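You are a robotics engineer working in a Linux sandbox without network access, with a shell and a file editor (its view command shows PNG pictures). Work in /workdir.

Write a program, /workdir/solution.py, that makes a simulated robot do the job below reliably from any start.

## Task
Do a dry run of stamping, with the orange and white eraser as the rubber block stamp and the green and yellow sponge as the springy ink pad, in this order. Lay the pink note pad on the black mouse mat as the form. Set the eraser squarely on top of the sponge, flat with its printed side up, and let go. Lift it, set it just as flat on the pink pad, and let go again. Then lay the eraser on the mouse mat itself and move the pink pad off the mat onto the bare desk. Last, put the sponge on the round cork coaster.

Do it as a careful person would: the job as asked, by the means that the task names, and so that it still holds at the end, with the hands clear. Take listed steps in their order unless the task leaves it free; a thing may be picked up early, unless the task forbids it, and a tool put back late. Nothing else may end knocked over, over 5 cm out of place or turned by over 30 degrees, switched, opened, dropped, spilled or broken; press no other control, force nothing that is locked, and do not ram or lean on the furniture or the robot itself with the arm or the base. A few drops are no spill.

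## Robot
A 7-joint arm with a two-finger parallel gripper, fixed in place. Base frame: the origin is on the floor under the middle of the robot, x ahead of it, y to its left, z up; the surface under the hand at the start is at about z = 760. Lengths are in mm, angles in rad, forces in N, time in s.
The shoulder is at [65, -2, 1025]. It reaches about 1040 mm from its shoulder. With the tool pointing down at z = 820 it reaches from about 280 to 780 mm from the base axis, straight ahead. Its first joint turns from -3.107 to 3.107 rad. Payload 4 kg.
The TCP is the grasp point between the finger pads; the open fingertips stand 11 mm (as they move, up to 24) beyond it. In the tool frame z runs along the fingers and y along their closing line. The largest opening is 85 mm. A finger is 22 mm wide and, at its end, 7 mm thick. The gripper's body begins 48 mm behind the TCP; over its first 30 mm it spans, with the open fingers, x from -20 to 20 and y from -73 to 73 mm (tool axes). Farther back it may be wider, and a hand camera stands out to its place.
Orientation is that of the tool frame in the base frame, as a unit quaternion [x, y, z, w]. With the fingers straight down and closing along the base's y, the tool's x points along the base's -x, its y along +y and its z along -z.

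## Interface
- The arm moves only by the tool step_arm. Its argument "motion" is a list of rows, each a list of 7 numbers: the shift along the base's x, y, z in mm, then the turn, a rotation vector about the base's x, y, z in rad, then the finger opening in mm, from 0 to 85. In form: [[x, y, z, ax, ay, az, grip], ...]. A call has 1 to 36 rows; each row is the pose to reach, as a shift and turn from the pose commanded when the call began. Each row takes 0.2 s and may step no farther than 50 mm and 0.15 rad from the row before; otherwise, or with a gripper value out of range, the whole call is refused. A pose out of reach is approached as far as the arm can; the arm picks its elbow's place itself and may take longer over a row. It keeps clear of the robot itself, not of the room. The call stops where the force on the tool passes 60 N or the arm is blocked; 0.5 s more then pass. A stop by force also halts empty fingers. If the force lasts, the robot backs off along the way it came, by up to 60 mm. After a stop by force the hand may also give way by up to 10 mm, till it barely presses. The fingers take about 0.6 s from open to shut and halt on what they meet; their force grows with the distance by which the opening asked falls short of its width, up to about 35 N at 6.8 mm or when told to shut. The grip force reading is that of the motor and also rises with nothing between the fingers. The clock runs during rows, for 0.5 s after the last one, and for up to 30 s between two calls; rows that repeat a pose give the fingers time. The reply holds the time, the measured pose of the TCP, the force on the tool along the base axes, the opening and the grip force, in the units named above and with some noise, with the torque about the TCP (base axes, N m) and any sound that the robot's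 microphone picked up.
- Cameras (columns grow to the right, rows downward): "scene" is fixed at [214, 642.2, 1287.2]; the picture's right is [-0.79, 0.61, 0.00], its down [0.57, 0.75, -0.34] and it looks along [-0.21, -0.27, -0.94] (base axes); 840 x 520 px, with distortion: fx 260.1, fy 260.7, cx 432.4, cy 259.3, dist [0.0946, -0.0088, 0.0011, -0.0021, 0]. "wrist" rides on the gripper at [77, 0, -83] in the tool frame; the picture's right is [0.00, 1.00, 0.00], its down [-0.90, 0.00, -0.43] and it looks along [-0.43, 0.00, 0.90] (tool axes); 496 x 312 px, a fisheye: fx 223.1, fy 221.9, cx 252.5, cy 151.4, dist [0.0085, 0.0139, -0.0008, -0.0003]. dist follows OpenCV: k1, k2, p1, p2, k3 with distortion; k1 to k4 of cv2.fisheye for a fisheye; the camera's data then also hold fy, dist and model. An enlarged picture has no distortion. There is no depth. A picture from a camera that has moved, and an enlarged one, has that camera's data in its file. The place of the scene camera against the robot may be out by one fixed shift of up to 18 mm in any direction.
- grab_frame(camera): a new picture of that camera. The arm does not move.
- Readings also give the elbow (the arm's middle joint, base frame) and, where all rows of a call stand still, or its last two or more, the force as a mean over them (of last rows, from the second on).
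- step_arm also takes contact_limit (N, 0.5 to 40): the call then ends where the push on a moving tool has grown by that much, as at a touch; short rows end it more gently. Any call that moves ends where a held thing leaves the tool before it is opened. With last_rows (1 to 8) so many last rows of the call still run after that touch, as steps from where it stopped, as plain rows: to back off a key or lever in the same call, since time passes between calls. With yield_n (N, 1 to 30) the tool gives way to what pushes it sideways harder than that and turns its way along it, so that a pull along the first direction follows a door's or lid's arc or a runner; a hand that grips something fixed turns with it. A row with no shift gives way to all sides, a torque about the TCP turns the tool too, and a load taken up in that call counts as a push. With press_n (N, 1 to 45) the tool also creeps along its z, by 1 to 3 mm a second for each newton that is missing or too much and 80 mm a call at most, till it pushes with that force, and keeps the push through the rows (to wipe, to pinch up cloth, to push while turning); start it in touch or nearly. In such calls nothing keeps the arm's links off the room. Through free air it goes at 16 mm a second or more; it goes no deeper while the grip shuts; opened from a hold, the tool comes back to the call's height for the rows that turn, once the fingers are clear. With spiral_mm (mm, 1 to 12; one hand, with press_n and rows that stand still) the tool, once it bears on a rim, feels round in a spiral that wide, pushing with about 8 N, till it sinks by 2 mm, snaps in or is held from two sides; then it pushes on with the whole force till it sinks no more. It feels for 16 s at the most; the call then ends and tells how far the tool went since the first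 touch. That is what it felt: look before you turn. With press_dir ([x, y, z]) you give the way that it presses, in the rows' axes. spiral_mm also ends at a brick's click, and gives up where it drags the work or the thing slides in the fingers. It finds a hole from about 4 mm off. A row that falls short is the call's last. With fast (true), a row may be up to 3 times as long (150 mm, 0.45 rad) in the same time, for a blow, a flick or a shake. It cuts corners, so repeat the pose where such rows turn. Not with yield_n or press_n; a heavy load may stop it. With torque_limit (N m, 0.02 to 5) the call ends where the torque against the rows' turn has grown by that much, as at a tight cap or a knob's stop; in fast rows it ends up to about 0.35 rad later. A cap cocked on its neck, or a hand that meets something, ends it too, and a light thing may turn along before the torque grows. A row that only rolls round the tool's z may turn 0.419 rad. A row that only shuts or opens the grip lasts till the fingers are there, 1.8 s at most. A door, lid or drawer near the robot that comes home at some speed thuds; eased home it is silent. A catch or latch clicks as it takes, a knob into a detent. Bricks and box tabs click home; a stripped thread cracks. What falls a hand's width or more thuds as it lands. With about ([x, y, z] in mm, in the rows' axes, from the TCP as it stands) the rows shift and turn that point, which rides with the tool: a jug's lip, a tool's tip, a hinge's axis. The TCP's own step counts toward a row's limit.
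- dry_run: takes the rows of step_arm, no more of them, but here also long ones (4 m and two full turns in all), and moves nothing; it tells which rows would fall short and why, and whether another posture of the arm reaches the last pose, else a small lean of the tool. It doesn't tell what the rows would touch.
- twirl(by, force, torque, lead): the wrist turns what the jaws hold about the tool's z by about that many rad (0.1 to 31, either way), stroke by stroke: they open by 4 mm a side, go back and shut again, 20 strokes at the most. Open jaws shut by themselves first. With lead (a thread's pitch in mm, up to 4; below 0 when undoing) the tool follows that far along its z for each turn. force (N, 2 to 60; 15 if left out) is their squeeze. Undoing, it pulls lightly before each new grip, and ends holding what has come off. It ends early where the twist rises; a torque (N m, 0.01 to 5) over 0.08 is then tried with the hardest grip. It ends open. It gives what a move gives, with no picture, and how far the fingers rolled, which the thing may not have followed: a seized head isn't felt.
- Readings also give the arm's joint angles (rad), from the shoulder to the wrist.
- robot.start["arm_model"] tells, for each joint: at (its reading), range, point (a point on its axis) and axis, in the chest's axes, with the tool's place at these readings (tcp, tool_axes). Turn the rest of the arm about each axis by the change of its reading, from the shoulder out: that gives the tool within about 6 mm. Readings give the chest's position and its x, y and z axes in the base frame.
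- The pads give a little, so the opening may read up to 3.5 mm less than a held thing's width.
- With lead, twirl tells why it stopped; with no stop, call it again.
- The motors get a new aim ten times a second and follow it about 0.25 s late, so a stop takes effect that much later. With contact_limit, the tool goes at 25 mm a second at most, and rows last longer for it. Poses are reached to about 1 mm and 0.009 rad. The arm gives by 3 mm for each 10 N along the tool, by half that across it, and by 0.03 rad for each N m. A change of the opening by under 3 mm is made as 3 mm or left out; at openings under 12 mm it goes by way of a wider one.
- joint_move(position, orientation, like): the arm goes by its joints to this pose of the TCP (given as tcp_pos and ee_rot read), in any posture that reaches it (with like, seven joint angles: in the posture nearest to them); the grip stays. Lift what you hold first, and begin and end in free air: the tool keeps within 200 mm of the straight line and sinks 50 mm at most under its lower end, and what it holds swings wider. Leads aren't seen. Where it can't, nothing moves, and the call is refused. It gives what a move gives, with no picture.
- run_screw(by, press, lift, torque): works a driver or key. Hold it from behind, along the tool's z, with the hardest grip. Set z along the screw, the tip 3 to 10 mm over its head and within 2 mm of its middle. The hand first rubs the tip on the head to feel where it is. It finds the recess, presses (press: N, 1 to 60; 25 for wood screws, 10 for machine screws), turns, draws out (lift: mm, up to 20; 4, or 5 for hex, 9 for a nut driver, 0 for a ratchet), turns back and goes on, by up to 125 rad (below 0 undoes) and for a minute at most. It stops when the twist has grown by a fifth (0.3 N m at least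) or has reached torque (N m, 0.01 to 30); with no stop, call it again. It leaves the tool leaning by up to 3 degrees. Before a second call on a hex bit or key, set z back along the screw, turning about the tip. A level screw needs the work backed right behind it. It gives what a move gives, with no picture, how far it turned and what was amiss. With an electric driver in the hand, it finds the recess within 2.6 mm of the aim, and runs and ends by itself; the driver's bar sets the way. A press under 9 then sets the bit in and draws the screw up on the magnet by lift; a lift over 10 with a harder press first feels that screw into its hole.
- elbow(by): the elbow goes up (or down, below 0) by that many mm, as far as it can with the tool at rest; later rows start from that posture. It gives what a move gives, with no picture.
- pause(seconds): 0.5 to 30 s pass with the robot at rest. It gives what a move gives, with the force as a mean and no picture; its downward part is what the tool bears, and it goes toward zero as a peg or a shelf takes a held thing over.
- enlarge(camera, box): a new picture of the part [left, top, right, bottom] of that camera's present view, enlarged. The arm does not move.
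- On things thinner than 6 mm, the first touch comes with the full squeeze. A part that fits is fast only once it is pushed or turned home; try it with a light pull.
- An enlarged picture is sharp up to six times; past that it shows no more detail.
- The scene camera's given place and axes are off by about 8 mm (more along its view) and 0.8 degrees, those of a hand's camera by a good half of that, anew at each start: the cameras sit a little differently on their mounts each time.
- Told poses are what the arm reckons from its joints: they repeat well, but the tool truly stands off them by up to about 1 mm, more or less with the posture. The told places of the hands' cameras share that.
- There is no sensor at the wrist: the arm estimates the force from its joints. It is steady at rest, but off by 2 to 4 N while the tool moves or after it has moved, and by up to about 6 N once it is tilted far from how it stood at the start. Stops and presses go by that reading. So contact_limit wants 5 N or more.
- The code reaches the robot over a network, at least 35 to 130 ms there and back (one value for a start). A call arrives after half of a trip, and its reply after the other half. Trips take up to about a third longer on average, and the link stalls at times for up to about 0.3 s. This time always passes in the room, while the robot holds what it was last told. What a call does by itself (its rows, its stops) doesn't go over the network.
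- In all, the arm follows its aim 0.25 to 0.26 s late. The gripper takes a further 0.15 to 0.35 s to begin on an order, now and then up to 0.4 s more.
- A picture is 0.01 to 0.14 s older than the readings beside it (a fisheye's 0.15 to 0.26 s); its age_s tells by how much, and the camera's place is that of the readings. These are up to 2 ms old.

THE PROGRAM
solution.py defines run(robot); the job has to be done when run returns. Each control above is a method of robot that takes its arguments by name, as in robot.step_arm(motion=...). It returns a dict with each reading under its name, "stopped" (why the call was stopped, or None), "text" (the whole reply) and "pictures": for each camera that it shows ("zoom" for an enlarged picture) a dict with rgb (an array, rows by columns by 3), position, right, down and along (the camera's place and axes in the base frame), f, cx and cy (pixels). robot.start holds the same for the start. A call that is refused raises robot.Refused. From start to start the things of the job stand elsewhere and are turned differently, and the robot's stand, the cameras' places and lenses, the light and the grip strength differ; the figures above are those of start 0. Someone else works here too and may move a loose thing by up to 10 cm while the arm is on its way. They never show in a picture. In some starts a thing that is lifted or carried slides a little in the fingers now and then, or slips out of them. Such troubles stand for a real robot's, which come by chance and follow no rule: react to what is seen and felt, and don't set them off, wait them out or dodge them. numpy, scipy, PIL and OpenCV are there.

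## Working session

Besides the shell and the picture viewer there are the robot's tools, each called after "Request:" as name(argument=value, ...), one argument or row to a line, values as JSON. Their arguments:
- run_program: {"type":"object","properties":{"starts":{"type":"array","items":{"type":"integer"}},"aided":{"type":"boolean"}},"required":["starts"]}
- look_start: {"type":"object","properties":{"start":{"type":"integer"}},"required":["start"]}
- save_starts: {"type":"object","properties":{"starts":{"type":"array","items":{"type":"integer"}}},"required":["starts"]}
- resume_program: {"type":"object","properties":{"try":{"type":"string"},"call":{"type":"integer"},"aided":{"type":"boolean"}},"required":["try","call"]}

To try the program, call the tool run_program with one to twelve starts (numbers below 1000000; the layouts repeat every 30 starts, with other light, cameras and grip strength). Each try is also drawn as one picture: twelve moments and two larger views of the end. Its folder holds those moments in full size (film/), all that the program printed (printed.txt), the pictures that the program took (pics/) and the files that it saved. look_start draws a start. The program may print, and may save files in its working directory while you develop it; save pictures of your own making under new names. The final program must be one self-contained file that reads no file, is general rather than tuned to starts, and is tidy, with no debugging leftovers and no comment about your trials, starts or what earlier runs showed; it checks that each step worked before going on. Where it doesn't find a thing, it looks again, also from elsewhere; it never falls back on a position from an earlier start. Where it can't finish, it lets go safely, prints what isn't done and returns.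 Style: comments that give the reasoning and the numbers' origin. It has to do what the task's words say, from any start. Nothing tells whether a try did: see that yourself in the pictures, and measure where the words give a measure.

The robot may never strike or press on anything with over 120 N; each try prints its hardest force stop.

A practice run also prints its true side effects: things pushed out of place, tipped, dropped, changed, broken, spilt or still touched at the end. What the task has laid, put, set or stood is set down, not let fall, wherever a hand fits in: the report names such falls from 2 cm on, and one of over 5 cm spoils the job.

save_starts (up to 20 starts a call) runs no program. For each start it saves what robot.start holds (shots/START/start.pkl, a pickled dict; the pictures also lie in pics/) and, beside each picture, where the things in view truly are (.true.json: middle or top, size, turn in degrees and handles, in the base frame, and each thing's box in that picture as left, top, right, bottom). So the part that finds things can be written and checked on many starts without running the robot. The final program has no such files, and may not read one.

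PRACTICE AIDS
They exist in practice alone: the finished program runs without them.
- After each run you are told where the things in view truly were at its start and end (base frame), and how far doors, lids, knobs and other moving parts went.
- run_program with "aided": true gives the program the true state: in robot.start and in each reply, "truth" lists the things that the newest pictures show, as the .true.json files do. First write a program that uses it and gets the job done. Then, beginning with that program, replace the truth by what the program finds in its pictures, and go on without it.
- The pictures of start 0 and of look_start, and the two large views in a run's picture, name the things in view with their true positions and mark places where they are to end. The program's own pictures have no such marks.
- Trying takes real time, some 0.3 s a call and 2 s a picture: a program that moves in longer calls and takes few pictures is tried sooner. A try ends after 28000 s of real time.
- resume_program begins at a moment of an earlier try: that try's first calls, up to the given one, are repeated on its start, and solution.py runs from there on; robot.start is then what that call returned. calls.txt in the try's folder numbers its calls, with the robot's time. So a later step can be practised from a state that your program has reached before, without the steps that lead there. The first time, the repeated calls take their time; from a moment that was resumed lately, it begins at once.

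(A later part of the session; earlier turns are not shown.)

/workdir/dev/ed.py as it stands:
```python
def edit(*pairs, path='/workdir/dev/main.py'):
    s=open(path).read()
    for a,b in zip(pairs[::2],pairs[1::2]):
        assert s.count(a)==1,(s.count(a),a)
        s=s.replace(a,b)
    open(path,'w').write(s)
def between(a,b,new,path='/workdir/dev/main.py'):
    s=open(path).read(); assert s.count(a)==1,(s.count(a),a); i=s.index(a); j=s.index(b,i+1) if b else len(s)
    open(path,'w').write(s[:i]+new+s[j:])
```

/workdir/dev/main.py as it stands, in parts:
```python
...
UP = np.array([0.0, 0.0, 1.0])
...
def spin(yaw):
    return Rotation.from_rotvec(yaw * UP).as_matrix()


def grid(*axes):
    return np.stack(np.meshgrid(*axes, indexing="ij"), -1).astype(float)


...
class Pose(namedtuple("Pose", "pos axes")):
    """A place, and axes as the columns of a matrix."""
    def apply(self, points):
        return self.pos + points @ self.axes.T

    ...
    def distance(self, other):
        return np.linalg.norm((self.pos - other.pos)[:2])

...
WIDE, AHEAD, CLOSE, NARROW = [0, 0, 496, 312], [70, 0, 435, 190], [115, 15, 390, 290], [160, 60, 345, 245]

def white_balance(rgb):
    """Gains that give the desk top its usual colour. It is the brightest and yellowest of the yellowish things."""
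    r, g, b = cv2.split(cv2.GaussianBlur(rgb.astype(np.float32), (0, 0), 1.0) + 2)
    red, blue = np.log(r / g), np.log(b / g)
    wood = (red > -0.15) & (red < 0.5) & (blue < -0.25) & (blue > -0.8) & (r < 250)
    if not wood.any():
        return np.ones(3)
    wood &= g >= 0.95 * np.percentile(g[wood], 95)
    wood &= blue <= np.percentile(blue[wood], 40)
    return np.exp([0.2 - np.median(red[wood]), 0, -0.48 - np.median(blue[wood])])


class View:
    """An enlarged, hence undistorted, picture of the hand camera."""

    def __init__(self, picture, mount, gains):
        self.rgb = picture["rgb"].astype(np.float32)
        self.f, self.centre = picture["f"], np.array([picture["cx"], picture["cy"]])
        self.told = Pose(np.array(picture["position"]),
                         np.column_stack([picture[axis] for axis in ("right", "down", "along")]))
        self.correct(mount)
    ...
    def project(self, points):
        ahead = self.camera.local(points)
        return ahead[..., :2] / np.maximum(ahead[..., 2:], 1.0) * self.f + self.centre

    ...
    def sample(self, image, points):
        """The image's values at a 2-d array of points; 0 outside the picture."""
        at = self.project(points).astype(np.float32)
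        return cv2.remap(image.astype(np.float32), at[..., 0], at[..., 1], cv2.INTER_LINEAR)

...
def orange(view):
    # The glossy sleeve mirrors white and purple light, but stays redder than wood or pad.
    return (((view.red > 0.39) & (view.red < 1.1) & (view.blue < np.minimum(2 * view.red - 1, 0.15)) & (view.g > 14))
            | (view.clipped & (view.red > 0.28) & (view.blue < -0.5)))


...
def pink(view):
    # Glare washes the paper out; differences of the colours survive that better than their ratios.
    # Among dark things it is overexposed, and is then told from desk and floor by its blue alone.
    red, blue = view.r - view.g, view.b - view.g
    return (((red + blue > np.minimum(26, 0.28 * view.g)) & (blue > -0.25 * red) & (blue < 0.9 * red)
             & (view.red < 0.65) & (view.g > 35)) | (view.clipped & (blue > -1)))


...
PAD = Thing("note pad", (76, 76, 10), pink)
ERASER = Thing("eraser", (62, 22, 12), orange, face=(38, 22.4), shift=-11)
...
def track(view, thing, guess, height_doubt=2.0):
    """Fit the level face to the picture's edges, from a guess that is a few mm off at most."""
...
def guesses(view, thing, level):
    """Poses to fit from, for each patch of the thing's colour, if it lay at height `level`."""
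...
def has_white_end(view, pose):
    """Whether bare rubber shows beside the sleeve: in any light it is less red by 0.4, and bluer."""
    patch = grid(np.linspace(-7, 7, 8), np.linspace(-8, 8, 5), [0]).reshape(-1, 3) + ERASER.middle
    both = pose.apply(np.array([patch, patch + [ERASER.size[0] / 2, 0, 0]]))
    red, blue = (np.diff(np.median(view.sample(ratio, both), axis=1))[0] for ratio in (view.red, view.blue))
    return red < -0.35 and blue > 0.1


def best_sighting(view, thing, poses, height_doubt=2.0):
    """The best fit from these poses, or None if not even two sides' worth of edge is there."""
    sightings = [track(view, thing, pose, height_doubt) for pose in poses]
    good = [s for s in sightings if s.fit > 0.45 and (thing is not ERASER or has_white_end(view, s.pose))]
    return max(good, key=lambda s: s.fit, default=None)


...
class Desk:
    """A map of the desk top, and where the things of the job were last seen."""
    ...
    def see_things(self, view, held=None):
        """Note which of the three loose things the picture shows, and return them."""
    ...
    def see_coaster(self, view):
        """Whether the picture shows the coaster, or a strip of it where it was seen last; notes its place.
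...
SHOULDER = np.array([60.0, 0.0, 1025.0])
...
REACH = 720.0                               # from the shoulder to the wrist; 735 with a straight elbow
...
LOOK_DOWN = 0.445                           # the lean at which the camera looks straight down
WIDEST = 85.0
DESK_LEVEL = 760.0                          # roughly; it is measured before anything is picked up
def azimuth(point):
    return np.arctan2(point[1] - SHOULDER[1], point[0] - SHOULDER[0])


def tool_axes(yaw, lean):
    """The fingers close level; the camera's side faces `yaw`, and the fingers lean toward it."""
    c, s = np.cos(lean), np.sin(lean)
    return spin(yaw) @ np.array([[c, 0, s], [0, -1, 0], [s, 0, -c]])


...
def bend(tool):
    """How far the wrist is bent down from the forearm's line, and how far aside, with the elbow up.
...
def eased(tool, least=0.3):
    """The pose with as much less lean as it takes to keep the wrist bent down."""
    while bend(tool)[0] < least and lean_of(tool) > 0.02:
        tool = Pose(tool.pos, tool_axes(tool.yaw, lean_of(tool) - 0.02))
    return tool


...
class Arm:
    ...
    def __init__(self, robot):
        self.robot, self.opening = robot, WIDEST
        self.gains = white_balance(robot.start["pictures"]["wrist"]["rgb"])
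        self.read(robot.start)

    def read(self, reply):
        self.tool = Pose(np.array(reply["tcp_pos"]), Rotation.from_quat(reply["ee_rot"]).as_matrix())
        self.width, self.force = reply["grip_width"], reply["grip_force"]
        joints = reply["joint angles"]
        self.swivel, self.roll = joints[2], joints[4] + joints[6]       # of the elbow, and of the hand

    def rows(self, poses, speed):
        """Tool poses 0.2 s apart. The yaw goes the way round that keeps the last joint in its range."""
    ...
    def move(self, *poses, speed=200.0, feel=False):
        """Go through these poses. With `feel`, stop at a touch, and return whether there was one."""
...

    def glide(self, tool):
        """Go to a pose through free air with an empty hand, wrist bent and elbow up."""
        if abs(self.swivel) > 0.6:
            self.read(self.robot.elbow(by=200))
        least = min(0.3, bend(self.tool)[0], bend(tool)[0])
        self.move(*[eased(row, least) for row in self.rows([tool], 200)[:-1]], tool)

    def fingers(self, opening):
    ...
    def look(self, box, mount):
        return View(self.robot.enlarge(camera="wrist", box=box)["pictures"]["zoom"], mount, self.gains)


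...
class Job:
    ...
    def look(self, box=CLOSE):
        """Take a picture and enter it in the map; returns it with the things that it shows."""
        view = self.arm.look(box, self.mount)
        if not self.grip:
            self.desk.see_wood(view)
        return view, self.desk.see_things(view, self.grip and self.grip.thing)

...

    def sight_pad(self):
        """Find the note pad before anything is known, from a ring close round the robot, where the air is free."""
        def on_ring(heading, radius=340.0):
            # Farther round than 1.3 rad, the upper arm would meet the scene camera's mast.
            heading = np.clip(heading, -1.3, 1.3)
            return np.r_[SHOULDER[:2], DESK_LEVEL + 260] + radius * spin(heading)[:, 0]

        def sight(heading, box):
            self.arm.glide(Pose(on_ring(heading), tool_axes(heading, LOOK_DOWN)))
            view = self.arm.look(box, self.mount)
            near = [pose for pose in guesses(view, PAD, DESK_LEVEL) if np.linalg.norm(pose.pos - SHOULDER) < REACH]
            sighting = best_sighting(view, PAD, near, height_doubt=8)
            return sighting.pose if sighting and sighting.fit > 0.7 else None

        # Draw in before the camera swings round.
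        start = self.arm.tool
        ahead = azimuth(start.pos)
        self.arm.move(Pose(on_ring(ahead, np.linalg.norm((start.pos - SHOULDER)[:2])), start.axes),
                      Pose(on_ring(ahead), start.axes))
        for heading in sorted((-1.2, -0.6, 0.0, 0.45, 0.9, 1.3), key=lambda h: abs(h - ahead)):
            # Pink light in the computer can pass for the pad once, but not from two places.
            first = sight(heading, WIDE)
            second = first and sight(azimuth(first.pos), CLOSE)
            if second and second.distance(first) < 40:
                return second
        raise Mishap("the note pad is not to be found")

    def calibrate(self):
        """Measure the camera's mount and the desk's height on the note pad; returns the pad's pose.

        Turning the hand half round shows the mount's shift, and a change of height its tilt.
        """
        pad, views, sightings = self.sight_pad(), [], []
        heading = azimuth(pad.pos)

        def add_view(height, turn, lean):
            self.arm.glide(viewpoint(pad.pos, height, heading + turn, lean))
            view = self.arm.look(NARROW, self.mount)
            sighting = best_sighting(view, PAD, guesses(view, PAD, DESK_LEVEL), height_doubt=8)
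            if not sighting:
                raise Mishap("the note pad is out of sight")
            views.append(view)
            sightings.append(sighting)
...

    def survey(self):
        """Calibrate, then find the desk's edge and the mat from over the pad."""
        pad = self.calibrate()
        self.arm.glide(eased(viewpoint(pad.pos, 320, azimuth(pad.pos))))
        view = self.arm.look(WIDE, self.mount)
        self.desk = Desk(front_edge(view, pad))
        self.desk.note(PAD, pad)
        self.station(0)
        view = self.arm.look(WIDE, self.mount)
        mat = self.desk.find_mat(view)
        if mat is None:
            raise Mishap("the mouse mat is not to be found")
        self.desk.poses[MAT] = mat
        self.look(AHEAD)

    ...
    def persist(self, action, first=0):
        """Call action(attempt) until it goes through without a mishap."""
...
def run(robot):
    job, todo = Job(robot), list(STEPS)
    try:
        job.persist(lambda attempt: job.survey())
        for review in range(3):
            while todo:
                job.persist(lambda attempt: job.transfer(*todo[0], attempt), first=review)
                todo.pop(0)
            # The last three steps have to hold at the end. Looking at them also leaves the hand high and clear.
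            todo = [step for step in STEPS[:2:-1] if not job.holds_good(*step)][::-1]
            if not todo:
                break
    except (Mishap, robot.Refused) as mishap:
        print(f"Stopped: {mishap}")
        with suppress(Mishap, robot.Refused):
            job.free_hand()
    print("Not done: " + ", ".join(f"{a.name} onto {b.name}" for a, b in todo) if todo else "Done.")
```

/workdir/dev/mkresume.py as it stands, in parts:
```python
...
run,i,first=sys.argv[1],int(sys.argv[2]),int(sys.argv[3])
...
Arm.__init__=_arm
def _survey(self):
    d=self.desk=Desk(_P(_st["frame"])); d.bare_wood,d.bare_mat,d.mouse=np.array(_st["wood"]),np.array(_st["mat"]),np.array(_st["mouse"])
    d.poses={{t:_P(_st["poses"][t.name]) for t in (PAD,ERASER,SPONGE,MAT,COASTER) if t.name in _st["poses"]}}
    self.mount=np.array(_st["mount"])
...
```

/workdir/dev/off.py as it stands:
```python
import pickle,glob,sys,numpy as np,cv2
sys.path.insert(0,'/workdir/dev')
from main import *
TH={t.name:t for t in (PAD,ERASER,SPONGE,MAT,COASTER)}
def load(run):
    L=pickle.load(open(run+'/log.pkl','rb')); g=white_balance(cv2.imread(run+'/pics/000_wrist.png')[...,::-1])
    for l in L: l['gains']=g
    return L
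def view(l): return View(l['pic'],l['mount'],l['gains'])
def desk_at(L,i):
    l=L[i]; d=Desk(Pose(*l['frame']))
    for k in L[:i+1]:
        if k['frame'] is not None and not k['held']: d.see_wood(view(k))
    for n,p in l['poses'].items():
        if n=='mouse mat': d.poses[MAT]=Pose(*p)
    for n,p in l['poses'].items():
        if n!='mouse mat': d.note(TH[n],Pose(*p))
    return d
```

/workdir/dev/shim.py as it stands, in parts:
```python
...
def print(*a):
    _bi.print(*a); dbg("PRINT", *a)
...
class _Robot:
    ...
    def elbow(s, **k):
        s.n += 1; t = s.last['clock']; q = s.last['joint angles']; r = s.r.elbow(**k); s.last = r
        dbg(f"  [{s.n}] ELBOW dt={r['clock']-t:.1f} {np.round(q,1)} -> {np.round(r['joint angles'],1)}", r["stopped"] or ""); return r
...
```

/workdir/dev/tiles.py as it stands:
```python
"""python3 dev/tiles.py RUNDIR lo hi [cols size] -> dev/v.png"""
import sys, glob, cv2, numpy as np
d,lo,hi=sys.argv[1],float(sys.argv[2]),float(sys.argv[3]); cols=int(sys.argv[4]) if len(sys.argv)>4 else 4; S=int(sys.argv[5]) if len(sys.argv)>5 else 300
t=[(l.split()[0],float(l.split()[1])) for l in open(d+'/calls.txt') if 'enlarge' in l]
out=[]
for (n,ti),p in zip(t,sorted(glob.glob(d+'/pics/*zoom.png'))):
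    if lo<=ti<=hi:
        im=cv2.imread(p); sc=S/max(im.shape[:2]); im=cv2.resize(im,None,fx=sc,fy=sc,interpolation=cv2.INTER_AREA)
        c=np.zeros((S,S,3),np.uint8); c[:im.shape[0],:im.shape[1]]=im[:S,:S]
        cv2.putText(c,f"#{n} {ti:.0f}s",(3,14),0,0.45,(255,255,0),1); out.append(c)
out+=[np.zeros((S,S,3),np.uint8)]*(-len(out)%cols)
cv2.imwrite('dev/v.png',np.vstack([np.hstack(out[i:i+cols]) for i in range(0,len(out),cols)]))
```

```bash
cd /workdir; head -40 runs/025_start151/calls.txt | tr '\n' ';'; python3 dev/tiles.py runs/025_start151 0 60 6 260
```

```text
1 1.6 s step_arm;2 3.7 s elbow;3 11.4 s step_arm;4 11.5 s enlarge;5 13.5 s step_arm;6 13.6 s enlarge;7 16.7 s step_arm;8 16.8 s enlarge;9 18.6 s elbow;10 22.2 s step_arm;11 22.3 s enlarge;12 24.3 s step_arm;13 24.4 s enlarge;14 29.0 s step_arm;15 31.4 s step_arm;16 33.1 s step_arm;17 33.2 s enlarge;18 35.0 s elbow;19 37.6 s step_arm;20 37.6 s enlarge;21 40.8 s step_arm;22 40.9 s enlarge;23 43.7 s step_arm;24 43.8 s enlarge;25 47.6 s step_arm;26 47.6 s enlarge;27 49.1 s elbow;28 53.3 s step_arm;29 53.3 s enlarge;30 57.1 s step_arm;31 59.5 s step_arm;32 61.2 s step_arm;33 61.3 s enlarge;34 63.3 s step_arm;35 63.4 s enlarge;36 64.8 s elbow;37 67.6 s step_arm;38 67.7 s enlarge;39 71.3 s step_arm;40 71.3 s enlarge;
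```

View /workdir/dev/v.png

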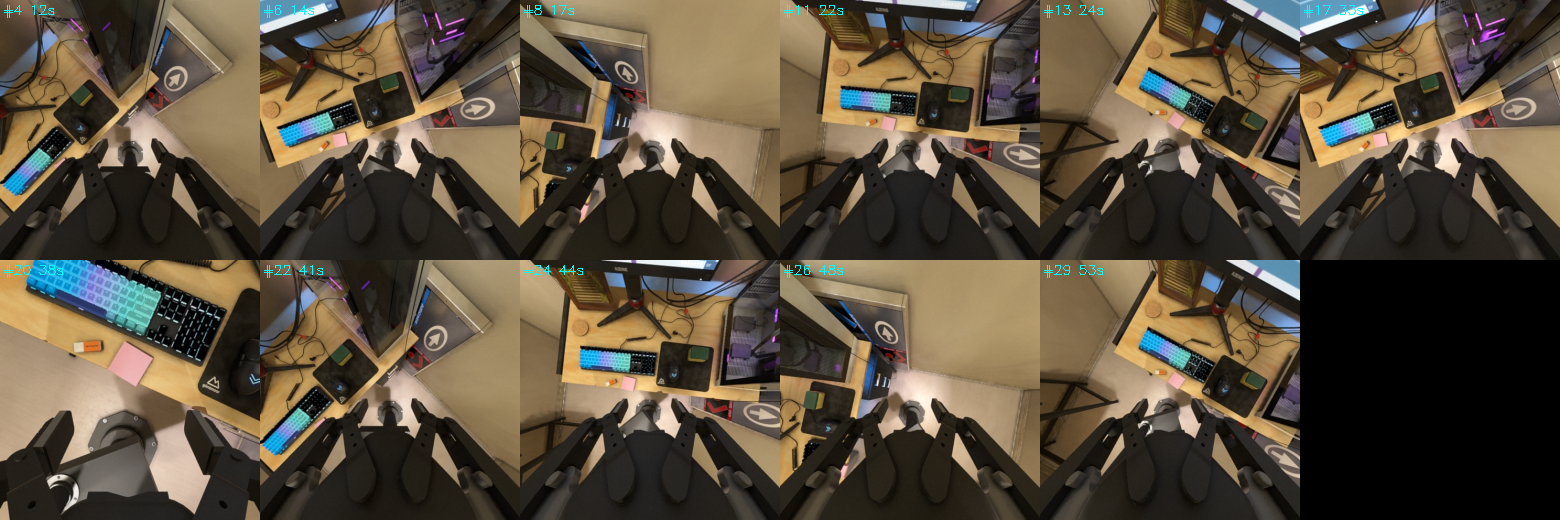

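View /workdir/runs/025_start151/film.png

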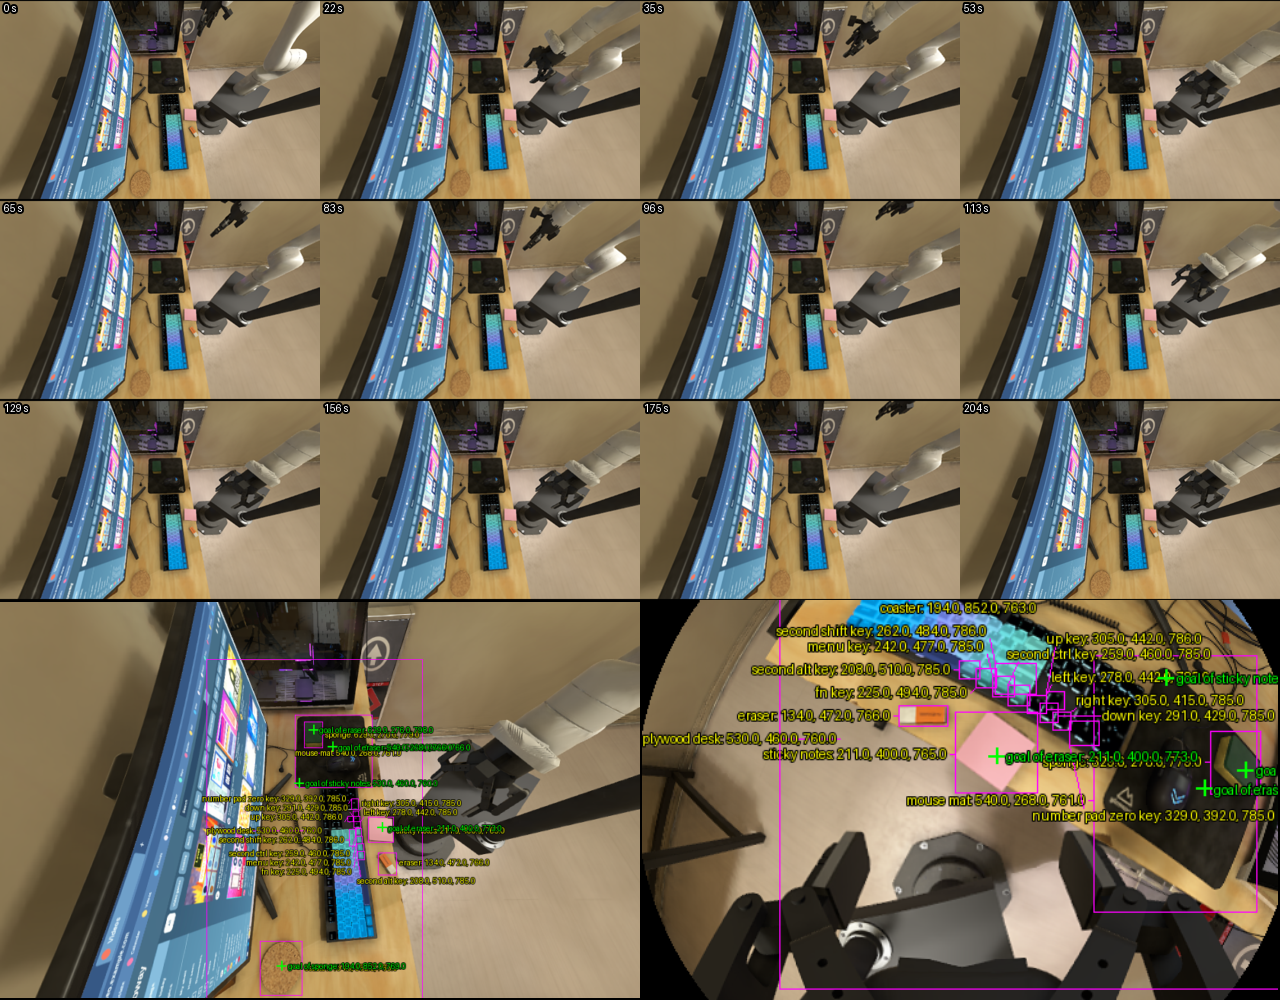

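```bash
cd /workdir; ls runs/025_start151/pics | head -8; cat runs/025_start151/pics/*001*.json | head -c 600; echo; cat > dev/t22.py <<'EOF'
import sys,json; sys.path.insert(0,'/workdir/dev')
from off import *
def pics(run):
    g=white_balance(cv2.imread(run+'/pics/000_wrist.png')[...,::-1])
    for f in sorted(glob.glob(run+'/pics/*zoom.png')):
        j=json.load(open(f[:-4]+'.json')); j['rgb']=cv2.imread(f)[...,::-1]
        yield f,j,g
if __name__=='__main__':
  for f,j,g in list(pics(sys.argv[1]))[:12]:
    v=View(j,np.zeros(6),g)
    gs=list(guesses(v,PAD,DESK_LEVEL))
    print(f[-12:],round(v.f),g.round(2),[(p.pos.round().tolist(),round(track(v,PAD,p,8).fit,2)) for p in gs][:5])
EOF
python3 dev/t22.py runs/025_start151
```

```text
000_scene.json
000_scene.png
000_wrist.json
000_wrist.png
005_zoom.json
005_zoom.png
007_zoom.json
007_zoom.png

005_zoom.png 116 [1.05 1.   0.86] []
007_zoom.png 116 [1.05 1.   0.86] [([226.0, 367.0, 760.0], np.float64(0.0)), ([209.0, 403.0, 760.0], np.float64(0.0)), ([242.0, 375.0, 760.0], np.float64(0.0)), ([225.0, 410.0, 760.0], np.float64(0.0))]
010_zoom.png 116 [1.05 1.   0.86] [([741.0, 64.0, 760.0], np.float64(0.0)), ([717.0, 41.0, 760.0], np.float64(0.0)), ([719.0, 86.0, 760.0], np.float64(0.0)), ([695.0, 64.0, 760.0], np.float64(0.0))]
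014_zoom.png 116 [1.05 1.   0.86] [([784.0, 146.0, 760.0], np.float64(0.0)), ([774.0, 143.0, 760.0], np.float64(0.25)), ([857.0, 181.0, 760.0], np.float64(0.0)), ([841.0, 159.0, 760.0], np.float64(0.0)), ([888.0, 157.0, 760.0], np.float64(0.0))]
016_zoom.png 116 [1.05 1.   0.86] [([853.0, 152.0, 760.0], np.float64(0.5)), ([859.0, 145.0, 760.0], np.float64(0.47)), ([835.0, 136.0, 760.0], np.float64(0.0)), ([841.0, 129.0, 760.0], np.float64(0.41))]
021_zoom.png 116 [1.05 1.   0.86] [([224.0, 402.0, 760.0], np.float64(0.88)), ([215.0, 395.0, 760.0], np.float64(0.88)), ([218.0, 410.0, 760.0], np.float64(0.88)), ([209.0, 403.0, 760.0], np.float64(0.88)), ([1000.0, 149.0, 760.0], np.float64(0.0))]
025_zoom.png 300 [1.05 1.   0.86] []
028_zoom.png 116 [1.05 1.   0.86] []
030_zoom.png 116 [1.05 1.   0.86] [([218.0, 391.0, 760.0], np.float64(0.48)), ([206.0, 406.0, 760.0], np.float64(0.55)), ([227.0, 398.0, 760.0], np.float64(0.48)), ([214.0, 413.0, 760.0], np.float64(0.55)), ([860.0, 180.0, 760.0], np.float64(0.39))]
033_zoom.png 116 [1.05 1.   0.86] [([718.0, 42.0, 760.0], np.float64(0.0)), ([698.0, 68.0, 760.0], np.float64(0.0)), ([742.0, 61.0, 760.0], np.float64(0.0)), ([722.0, 87.0, 760.0], np.float64(0.0))]
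037_zoom.png 116 [1.05 1.   0.86] [([852.0, 179.0, 760.0], np.float64(0.38)), ([847.0, 162.0, 760.0], np.float64(0.0)), ([865.0, 174.0, 760.0], np.float64(0.5)), ([860.0, 158.0, 760.0], np.float64(0.47))]
042_zoom.png 116 [1.05 1.   0.86] [([1000.0, 148.0, 760.0], np.float64(0.0)), ([984.0, 135.0, 760.0], np.float64(0.0)), ([991.0, 160.0, 760.0], np.float64(0.25)), ([975.0, 147.0, 760.0], np.float64(0.0))]cat: 'runs/025_start151/pics/*001*.json': No such file or directory
```

```bash
cd /workdir; cat > /tmp/a.py <<'EOF'
import sys; sys.path.insert(0,'/workdir/dev')
from t22 import *
ims=[]
for f,j,g in pics('runs/025_start151'):
    if f[-12:-9] in ('025','014','016'):
        v=View(j,np.zeros(6),g); c=v.project(np.array([211,400,770.])).astype(int)
        s=(slice(c[1]-3,c[1]+4),slice(c[0]-3,c[0]+4))
        print(f[-12:],'raw',v.rgb[s].mean((0,1)).round(),'bal',[x[s].mean().round() for x in (v.r,v.g,v.b)],v.red[s].mean().round(2),v.blue[s].mean().round(2), pink(v)[s].mean())
        w=v.project(np.array([150,440,760.])).astype(int); print(' wood',v.rgb[w[1],w[0]],v.red[w[1],w[0]],v.blue[w[1],w[0]])
        ims.append(np.hstack([j['rgb'][...,::-1],np.dstack([pink(v)*255]*3).astype(np.uint8)]))
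st=cv2.imread('runs/025_start151/pics/000_wrist.png')
top=np.zeros((496,992,3),np.uint8); top[:312,:496]=st
rgb=st[...,::-1]
r, g, b = cv2.split(cv2.GaussianBlur(rgb.astype(np.float32), (0, 0), 1.0) + 2)
red, blue = np.log(r / g), np.log(b / g)
wood = (red > -0.15) & (red < 0.5) & (blue < -0.25) & (blue > -0.8) & (r < 250)
wood &= g >= 0.95 * np.percentile(g[wood], 95)
wood &= blue <= np.percentile(blue[wood], 40)
top[:312,496:]=np.where(wood[...,None],(255,0,0),st)
cv2.imwrite('dev/v.png',np.vstack([top[:312],ims[-1]]))
EOF
python3 /tmp/a.py
```

```text
014_zoom.png raw [237. 176. 175.] bal [np.float32(251.0), np.float32(178.0), np.float32(153.0)] 0.34 -0.15 0.0
 wood [212. 171. 105.] 0.26026082 -0.62870437
016_zoom.png raw [234. 173. 172.] bal [np.float32(248.0), np.float32(175.0), np.float32(150.0)] 0.35 -0.15 0.0
 wood [211. 171. 106.] 0.25547132 -0.61716235
025_zoom.png raw [239. 178. 177.] bal [np.float32(252.0), np.float32(180.0), np.float32(154.0)] 0.34 -0.15 0.0
 wood [215. 174. 109.] 0.25501916 -0.6193319
```

View /workdir/dev/v.png

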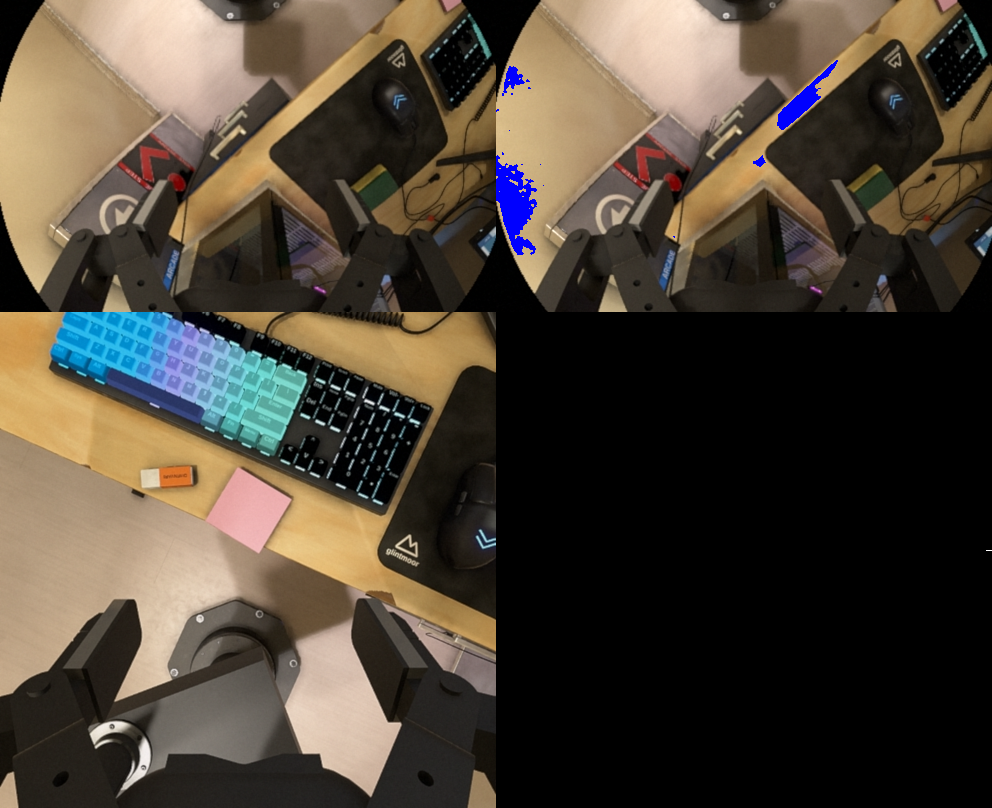

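```bash
cd /workdir
cat > dev/t23.py <<'EOF'
import sys; sys.path.insert(0,'/workdir/dev')
from t22 import *
from multiprocessing import Pool
cv2.setNumThreads(1)
def one(run):
    P=[]
    for f,j,g in pics(run):
        P.append((f,j,g))
        if len(P)>=8: break
    out=[]
    for f,j,g in P:
        if not 290<j['f']<310: continue
        v=View(j,np.zeros(6),np.ones(3))
        s=best_sighting(v,PAD,[p for p in guesses(v,PAD,DESK_LEVEL) if np.linalg.norm(p.pos-SHOULDER)<REACH],8)
        raw=s is not None and s.fit>0.7
        if not raw:
            v2=View(j,np.zeros(6),g); s=best_sighting(v2,PAD,[p for p in guesses(v2,PAD,DESK_LEVEL) if np.linalg.norm(p.pos-SHOULDER)<REACH],8)
        if not s: continue
        pts=s.pose.apply(grid(*[np.arange(-150,151,3)]*2,[0])[:,:,0])
        patch=v.sample(v.rgb,pts)
        top=v.sample(v.rgb,s.pose.apply(grid(*[np.arange(-30,31,3)]*2,[10])[:,:,0])).reshape(-1,3)+2
        t=np.median(top,0)
        g2=white_balance(patch)
        return run[5:],raw,np.log(g[[0,2]]),np.log(g2[[0,2]]),np.log(t[[0,2]]/t[1]),t[0]
if __name__=='__main__':
    runs=[r for r in sorted(glob.glob('runs/0*_start*')) if r[5:8] in ('009','010','011','012','014','015','016','017','018','020','021','025')]
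    R=[r for r in Pool(8).map(one,runs) if r]
    pickle.dump(R,open('/tmp/wb.pkl','wb'))
    print(len(runs),len(R))
    A=np.array([np.r_[r[2],r[3],r[4]] for r in R])
    np.set_printoptions(precision=2,suppress=True,linewidth=150)
    print('cols: start gains r,b | local gains r,b | raw pad r,b')
    for q in (0,5,50,95,100): print(q,np.percentile(A,q,axis=0))
    for name,B in (('raw',A[:,4:]),('start',A[:,4:]+A[:,:2]),('local',A[:,4:]+A[:,2:4])):
        print(name,'pad colour sd',B.std(0).round(3),'min',B.min(0),'max',B.max(0),'mean',B.mean(0))
    D=A[:,2:4]-A[:,:2]; print('local-start',D.mean(0),D.std(0))
    for r,d in zip(R,D):
        if not r[1] or np.abs(d).max()>0.07: print(r)
EOF
nproc; time python3 dev/t23.py
```

```text
2
88 88
cols: start gains r,b | local gains r,b | raw pad r,b
0 [-0.1  -0.15 -0.09 -0.14  0.12 -0.03]
5 [-0.05 -0.08 -0.04 -0.1   0.21 -0.01]
50 [-0.01 -0.01  0.01 -0.03  0.34  0.04]
95 [0.05 0.05 0.06 0.02 0.39 0.09]
100 [0.15 0.09 0.15 0.04 0.46 0.1 ]
raw pad colour sd [0.06 0.03] min [ 0.12 -0.03] max [0.46 0.1 ] mean [0.32 0.04]
start pad colour sd [0.04 0.03] min [ 0.13 -0.15] max [0.37 0.1 ] mean [0.32 0.03]
local pad colour sd [0.04 0.02] min [ 0.13 -0.05] max [0.37 0.04] mean [0.33 0.  ]
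local-start [ 0.01 -0.03] [0.01 0.03]
('011_start16', np.True_, array([-0.04,  0.01]), array([-0.  , -0.08]), array([0.29, 0.04], dtype=float32), np.float32(254.15625))
('016_start51', np.True_, array([-0.03,  0.02]), array([-0.01, -0.05]), array([0.26, 0.03], dtype=float32), np.float32(256.70508))
('016_start58', np.True_, array([-0.  , -0.02]), array([ 0.03, -0.1 ]), array([0.3 , 0.08], dtype=float32), np.float32(225.3125))
('017_start101', np.True_, array([-0.02, -0.  ]), array([-0.  , -0.07]), array([0.31, 0.07], dtype=float32), np.float32(241.53125))
('017_start106', np.True_, array([-0.05,  0.  ]), array([-0.  , -0.08]), array([0.27, 0.03], dtype=float32), np.float32(250.66992))
('017_start107', np.True_, array([-0.03,  0.05]), array([ 0.01, -0.03]), array([0.3 , 0.03], dtype=float32), np.float32(235.9082))
('017_start109', np.True_, array([-0.02,  0.02]), array([ 0.01, -0.06]), array([0.33, 0.04], dtype=float32), np.float32(250.35156))
('018_start118', np.True_, array([-0.04,  0.09]), array([-0.01,  0.  ]), array([0.36, 0.01], dtype=float32), np.float32(200.5625))
('021_start131', np.True_, array([-0.01, -0.01]), array([ 0.01, -0.08]), array([0.32, 0.08], dtype=float32), np.float32(242.9082))
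('025_start151', np.True_, array([ 0.05, -0.15]), array([ 0.  , -0.03]), array([ 0.3, -0. ], dtype=float32), np.float32(238.51953))
real	0m7.226s
user	0m12.399s
sys	0m1.423s
```

```bash
cd /workdir; cat > /tmp/e3.py <<'EOF'
import sys; sys.path.insert(0,'/workdir/dev')
from ed import *
between('def white_balance(rgb):','class View:','''def white_balance(view, pad):
    """Gains that give the desk top its usual colour. Round the pad, it is the brightest and yellowest thing."""
    around = pad.apply(grid(*[np.arange(-150, 151, 3)] * 2, [0])[:, :, 0])
    r, g, b = cv2.split(cv2.GaussianBlur(view.sample(view.rgb, around), (0, 0), 1.0) + 2)
    red, blue = np.log(r / g), np.log(b / g)
    wood = (red > -0.15) & (red < 0.5) & (blue < -0.25) & (blue > -0.8) & (r < 250)
    if not wood.any():
        return np.ones(3)
    wood &= g >= 0.95 * np.percentile(g[wood], 95)
    wood &= blue <= np.percentile(blue[wood], 40)
    return np.exp([0.19 - np.median(red[wood]), 0, -0.45 - np.median(blue[wood])])


''')
edit('''        self.robot, self.opening = robot, WIDEST
        self.gains = white_balance(robot.start["pictures"]["wrist"]["rgb"])
''','''        self.robot, self.opening, self.gains = robot, WIDEST, np.ones(3)
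''',
'''    def glide(self, tool):
        """Go to a pose through free air with an empty hand, wrist bent and elbow up."""
        if abs(self.swivel) > 0.6:
            self.read(self.robot.elbow(by=200))
        least = min(0.3, bend(self.tool)[0], bend(tool)[0])
        self.move(*[eased(row, least) for row in self.rows([tool], 200)[:-1]], tool)
''','''    def glide(self, *poses):
        """Go through poses in free air with an empty hand, wrist bent and elbow up."""
        if abs(self.swivel) > 0.6:
            self.read(self.robot.elbow(by=200))
        least = min(0.3, bend(self.tool)[0], bend(poses[-1])[0])
        self.move(*[eased(row, least) for row in self.rows(poses, 200)[:-1]], poses[-1])
''',
'''    def sight_pad(self):
''','''    def sight_pad(self, attempt):
''',
'''            self.arm.glide(Pose(on_ring(heading), tool_axes(heading, LOOK_DOWN)))
            view = self.arm.look(box, self.mount)
''','''            # Along the ring, since a long chord would pass over the robot itself.
            now = azimuth(self.arm.tool.pos)
            stops = np.linspace(now, heading, 2 + int(abs(heading - now) / 0.7))[1:]
            self.arm.glide(*[Pose(on_ring(stop), tool_axes(stop, LOOK_DOWN)) for stop in stops])
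            view = self.arm.look(box, self.mount)
''',
'''            return sighting.pose if sighting and sighting.fit > 0.7 else None

        # Draw in''','''            return view, sighting.pose if sighting and sighting.fit > 0.7 else None

        # The camera's colour cast is not known yet. It is seldom strong, but a new attempt tries another.
        self.arm.gains = np.array([1, 1, (1, 1.1, 0.9)[attempt % 3]])
        # Draw in''',
'''            first = sight(heading, WIDE)
            second = first and sight(azimuth(first.pos), CLOSE)
            if second and second.distance(first) < 40:
                return second
''','''            first = sight(heading, WIDE)[1]
            if first:
                view, second = sight(azimuth(first.pos), CLOSE)
                if second and second.distance(first) < 40:
                    self.arm.gains = white_balance(view, second)
                    return second
''',
'''    def calibrate(self):
''','''    def calibrate(self, pad):
''',
'''        pad, views, sightings = self.sight_pad(), [], []
        heading = azimuth(pad.pos)
''','''        heading, views, sightings = azimuth(pad.pos), [], []
''',
'''    def survey(self):
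''','''    def survey(self, attempt):
''',
'''        pad = self.calibrate()
''','''        pad = self.calibrate(self.sight_pad(attempt))
''',
'''job.persist(lambda attempt: job.survey())''','''job.persist(job.survey)''')
EOF
python3 /tmp/e3.py
python3 - <<'EOF'
s=open('/workdir/dev/off.py').read()
s=s.replace("""    L=pickle.load(open(run+'/log.pkl','rb')); g=white_balance(cv2.imread(run+'/pics/000_wrist.png')[...,::-1])
""","""    L=pickle.load(open(run+'/log.pkl','rb')); g=gains_of(l['pic'] for l in L)
""").replace("def load(run):","""def gains_of(pics):
    for p in pics:
        if 290<p['f']<310:
            v=View(p,np.zeros(6),np.ones(3))
            s=best_sighting(v,PAD,[q for q in guesses(v,PAD,DESK_LEVEL) if np.linalg.norm(q.pos-SHOULDER)<REACH],8)
            if s: return white_balance(v,s.pose)
    return np.ones(3)
def load(run):""")
open('/workdir/dev/off.py','w').write(s)
s=open('/workdir/dev/t22.py').read()
s=s[:s.index('def pics')]+'''def raw(run):
    for f in sorted(glob.glob(run+'/pics/*zoom.png')):
        j=json.load(open(f[:-4]+'.json')); j['rgb']=cv2.imread(f)[...,::-1]; j['file']=f
        yield j
def pics(run):
    g=gains_of(raw(run))
    for j in raw(run): yield j['file'],j,g
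'''
open('/workdir/dev/t22.py','w').write(s)
s=open('/workdir/dev/mkresume.py').read().replace("def _survey(self):","def _survey(self,attempt):")
open('/workdir/dev/mkresume.py','w').write(s)
EOF
cat > dev/t24.py <<'EOF'
"""margins of the colour tests on true places, with the present gains"""
import sys; sys.path.insert(0,'/workdir/dev')
from t22 import *
from multiprocessing import Pool
cv2.setNumThreads(1)
def one(run):
    L=pickle.load(open(run+'/log.pkl','rb')); new=gains_of(l['pic'] for l in L); out=[]
    for i,l in enumerate(L[:-1]):
        if l['frame'] is None or 'mouse mat' not in l['poses'] or 'gains' not in l: continue
        res=[]
        for g in (l['gains'],new):
            d=Desk(Pose(*l['frame'])); d.bare_wood[:]=True
            d.poses={TH[n]:Pose(*p) for n,p in l['poses'].items()}
            v=View(l['pic'],l['mount'],g)
            res.append(sorted(t.name for t in d.see_things(v,TH.get(l['held'])))+(['coaster'] if 'find' in l['name'] and d.see_coaster(v) else []))
        out.append((run[5:],i,l['name'],*res))
    return out
if __name__=='__main__':
    R=sum(Pool(2).map(one,sorted(glob.glob('runs/016*')+glob.glob('runs/015*')+glob.glob('runs/022*'))),[])
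    print(len(R),sum(len(r[3]) for r in R),sum(len(r[4]) for r in R))
    for r in R:
        if r[3]!=r[4]: print(r)
EOF
time python3 dev/t24.py
```

```text
439 675 674
('016_start58', 13, 'transfer/find', ['eraser', 'note pad'], ['note pad'])
real	2m13.410s
user	3m49.283s
sys	0m2.958s
```

```bash
cd /workdir; cat > /tmp/a.py <<'EOF'
import sys; sys.path.insert(0,'/workdir/dev')
from t22 import *
L=pickle.load(open('runs/016_start58/log.pkl','rb')); new=gains_of(l['pic'] for l in L); l=L[13]
print(l['gains'],new,l['poses'].keys())
ims=[]
for g in (l['gains'],new):
    v=View(l['pic'],l['mount'],g)
    for p in guesses(v,ERASER,l['frame'][0][2]):
        s=track(v,ERASER,p,0)
        if s.fit>.3: print(p.pos.round(),round(s.fit,2),has_white_end(v,s.pose))
    print()
    ims.append(np.where(orange(v)[...,None],(255,0,0),l['pic']['rgb'][...,::-1]))
print([t['centre'] for t in l['truth'] if t['name']=='eraser'])
cv2.imwrite('dev/v.png',cv2.resize(np.hstack(ims).astype(np.uint8),None,fx=1.5,fy=1.5))
EOF
python3 /tmp/a.py
```

```text
[0.99915091 1.         0.98076765] [1.01721088 1.         0.93466984] dict_keys(['note pad', 'mouse mat', 'sponge'])
[ 98. 575. 760.] 1.0 True
[110. 573. 760.] 0.78 True


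[[99.0, 577.0, 766.0]]
```

View /workdir/dev/v.png

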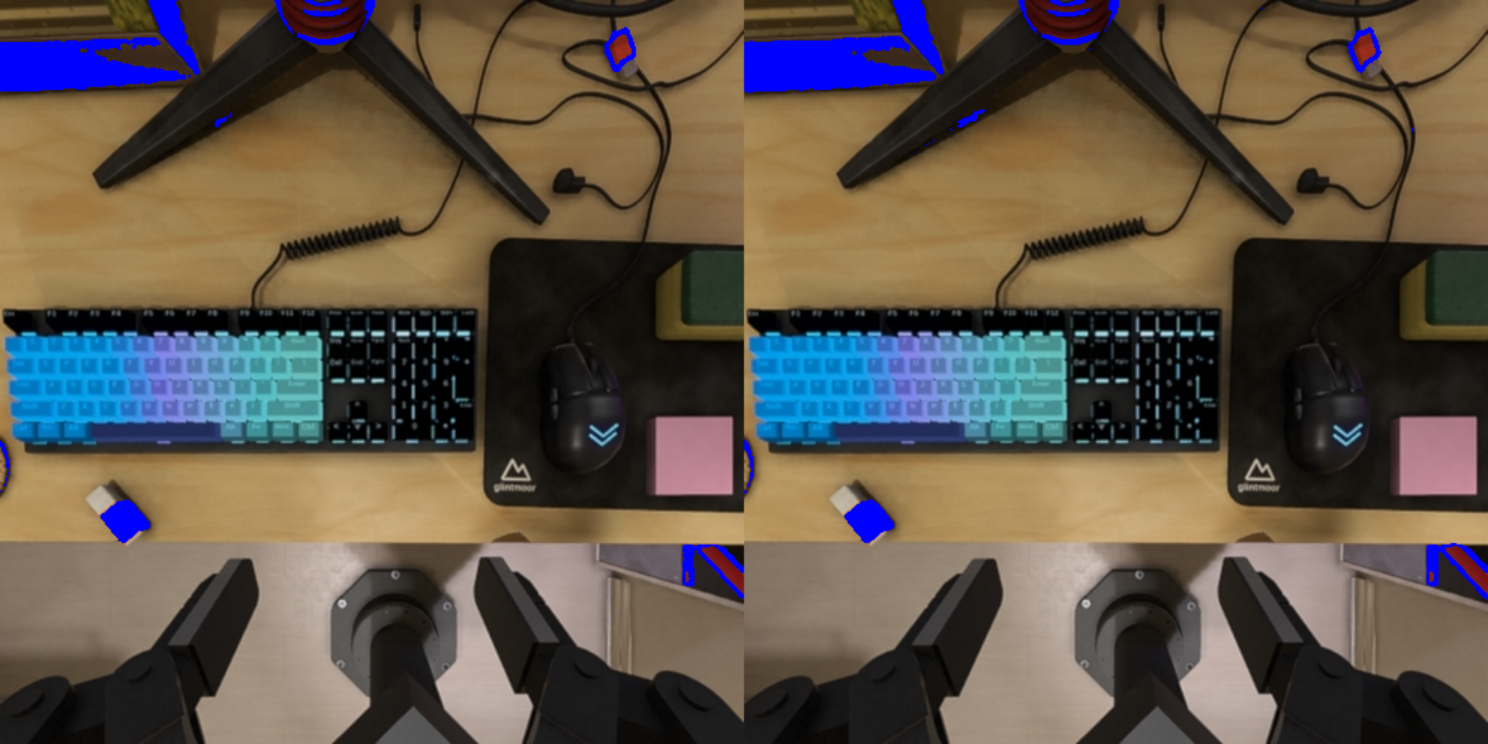

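```bash
cd /workdir; cat > dev/t25.py <<'EOF'
import sys; sys.path.insert(0,'/workdir/dev')
from t22 import *
from multiprocessing import Pool
cv2.setNumThreads(1)
def one(run):
    L=pickle.load(open(run+'/log.pkl','rb')); g=gains_of(l['pic'] for l in L); out=[]
    for i,l in enumerate(L):
        t=[t for t in l.get('truth') or [] if t['name']=='eraser']
        if not t or l.get('frame') is None: continue
        t=t[0]; p=Pose(np.array(t['centre'])-6*UP,spin(np.radians(t['turn'])))
        v=View(l['pic'],l['mount'],g); s=track(v,ERASER,p,1)
        if s.fit<0.46: continue
        patch=Pose(s.pose.apply(ERASER.middle),s.pose.axes)
        pts=grid([1,-1],np.linspace(23,36,9))
        ends=(pts[...,:1]*pts[...,1:])*[1,0,0]
        S=lambda im,dy=0: v.sample(im,patch.apply(ends+[0,dy,0]))
        out.append(dict(run=run[5:],i=i,name=l['name'],fit=s.fit,we=has_white_end(v,s.pose),we2=has_white_end(v,Pose(s.pose.apply(2*ERASER.middle*[1,0,0]),spin(s.pose.yaw+np.pi))),
             d={dy:np.array([S(im,dy) for im in (v.red,v.blue,v.b)]) for dy in (0,-18,18)}))
    return out
if __name__=='__main__':
    R=sum(Pool(2).map(one,[r for r in sorted(glob.glob('runs/0*')) if r[5:8] in ('009','010','011','012','014','015','016','022')]),[])
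    pickle.dump(R,open('/tmp/we.pkl','wb')); print(len(R))
EOF
python3 - <<'EOF'
import pickle
L=pickle.load(open('/workdir/runs/016_start58/log.pkl','rb')); print([t for t in L[13]['truth'] if t['name']=='eraser'])
EOF
time python3 dev/t25.py
```

```text
[{'name': 'eraser', 'centre': [99.0, 577.0, 766.0], 'size': [62.0, 22.0, 12.0], 'yaw': 86.0, 'tilt': 0, 'foot_top_z': [760.0, 772.0]}]multiprocessing.pool.RemoteTraceback: 
"""
Traceback (most recent call last):
  File "/workdir/dev/t25.py", line 10, in one
    t=t[0]; p=Pose(np.array(t['centre'])-6*UP,spin(np.radians(t['turn'])))
                                                              ~^^^^^^^^
KeyError: 'turn'
"""

The above exception was the direct cause of the following exception:

Traceback (most recent call last):
  File "/workdir/dev/t25.py", line 21, in <module>
    R=sum(Pool(2).map(one,[r for r in sorted(glob.glob('runs/0*')) if r[5:8] in ('009','010','011','012','014','015','016','022')]),[])
          ~~~~~~~~~~~^^^^^^^^^^^^^^^^^^^^^^^^^^^^^^^^^^^^^^^^^^^^^^^^^^^^^^^^^^^^^^^^^^^^^^^^^^^^^^^^^^^^^^^^^^^^^^^^^^^^^^^^^^^^^^
KeyError: 'turn'

real	0m0.907s
user	0m1.044s
sys	0m0.260s
```

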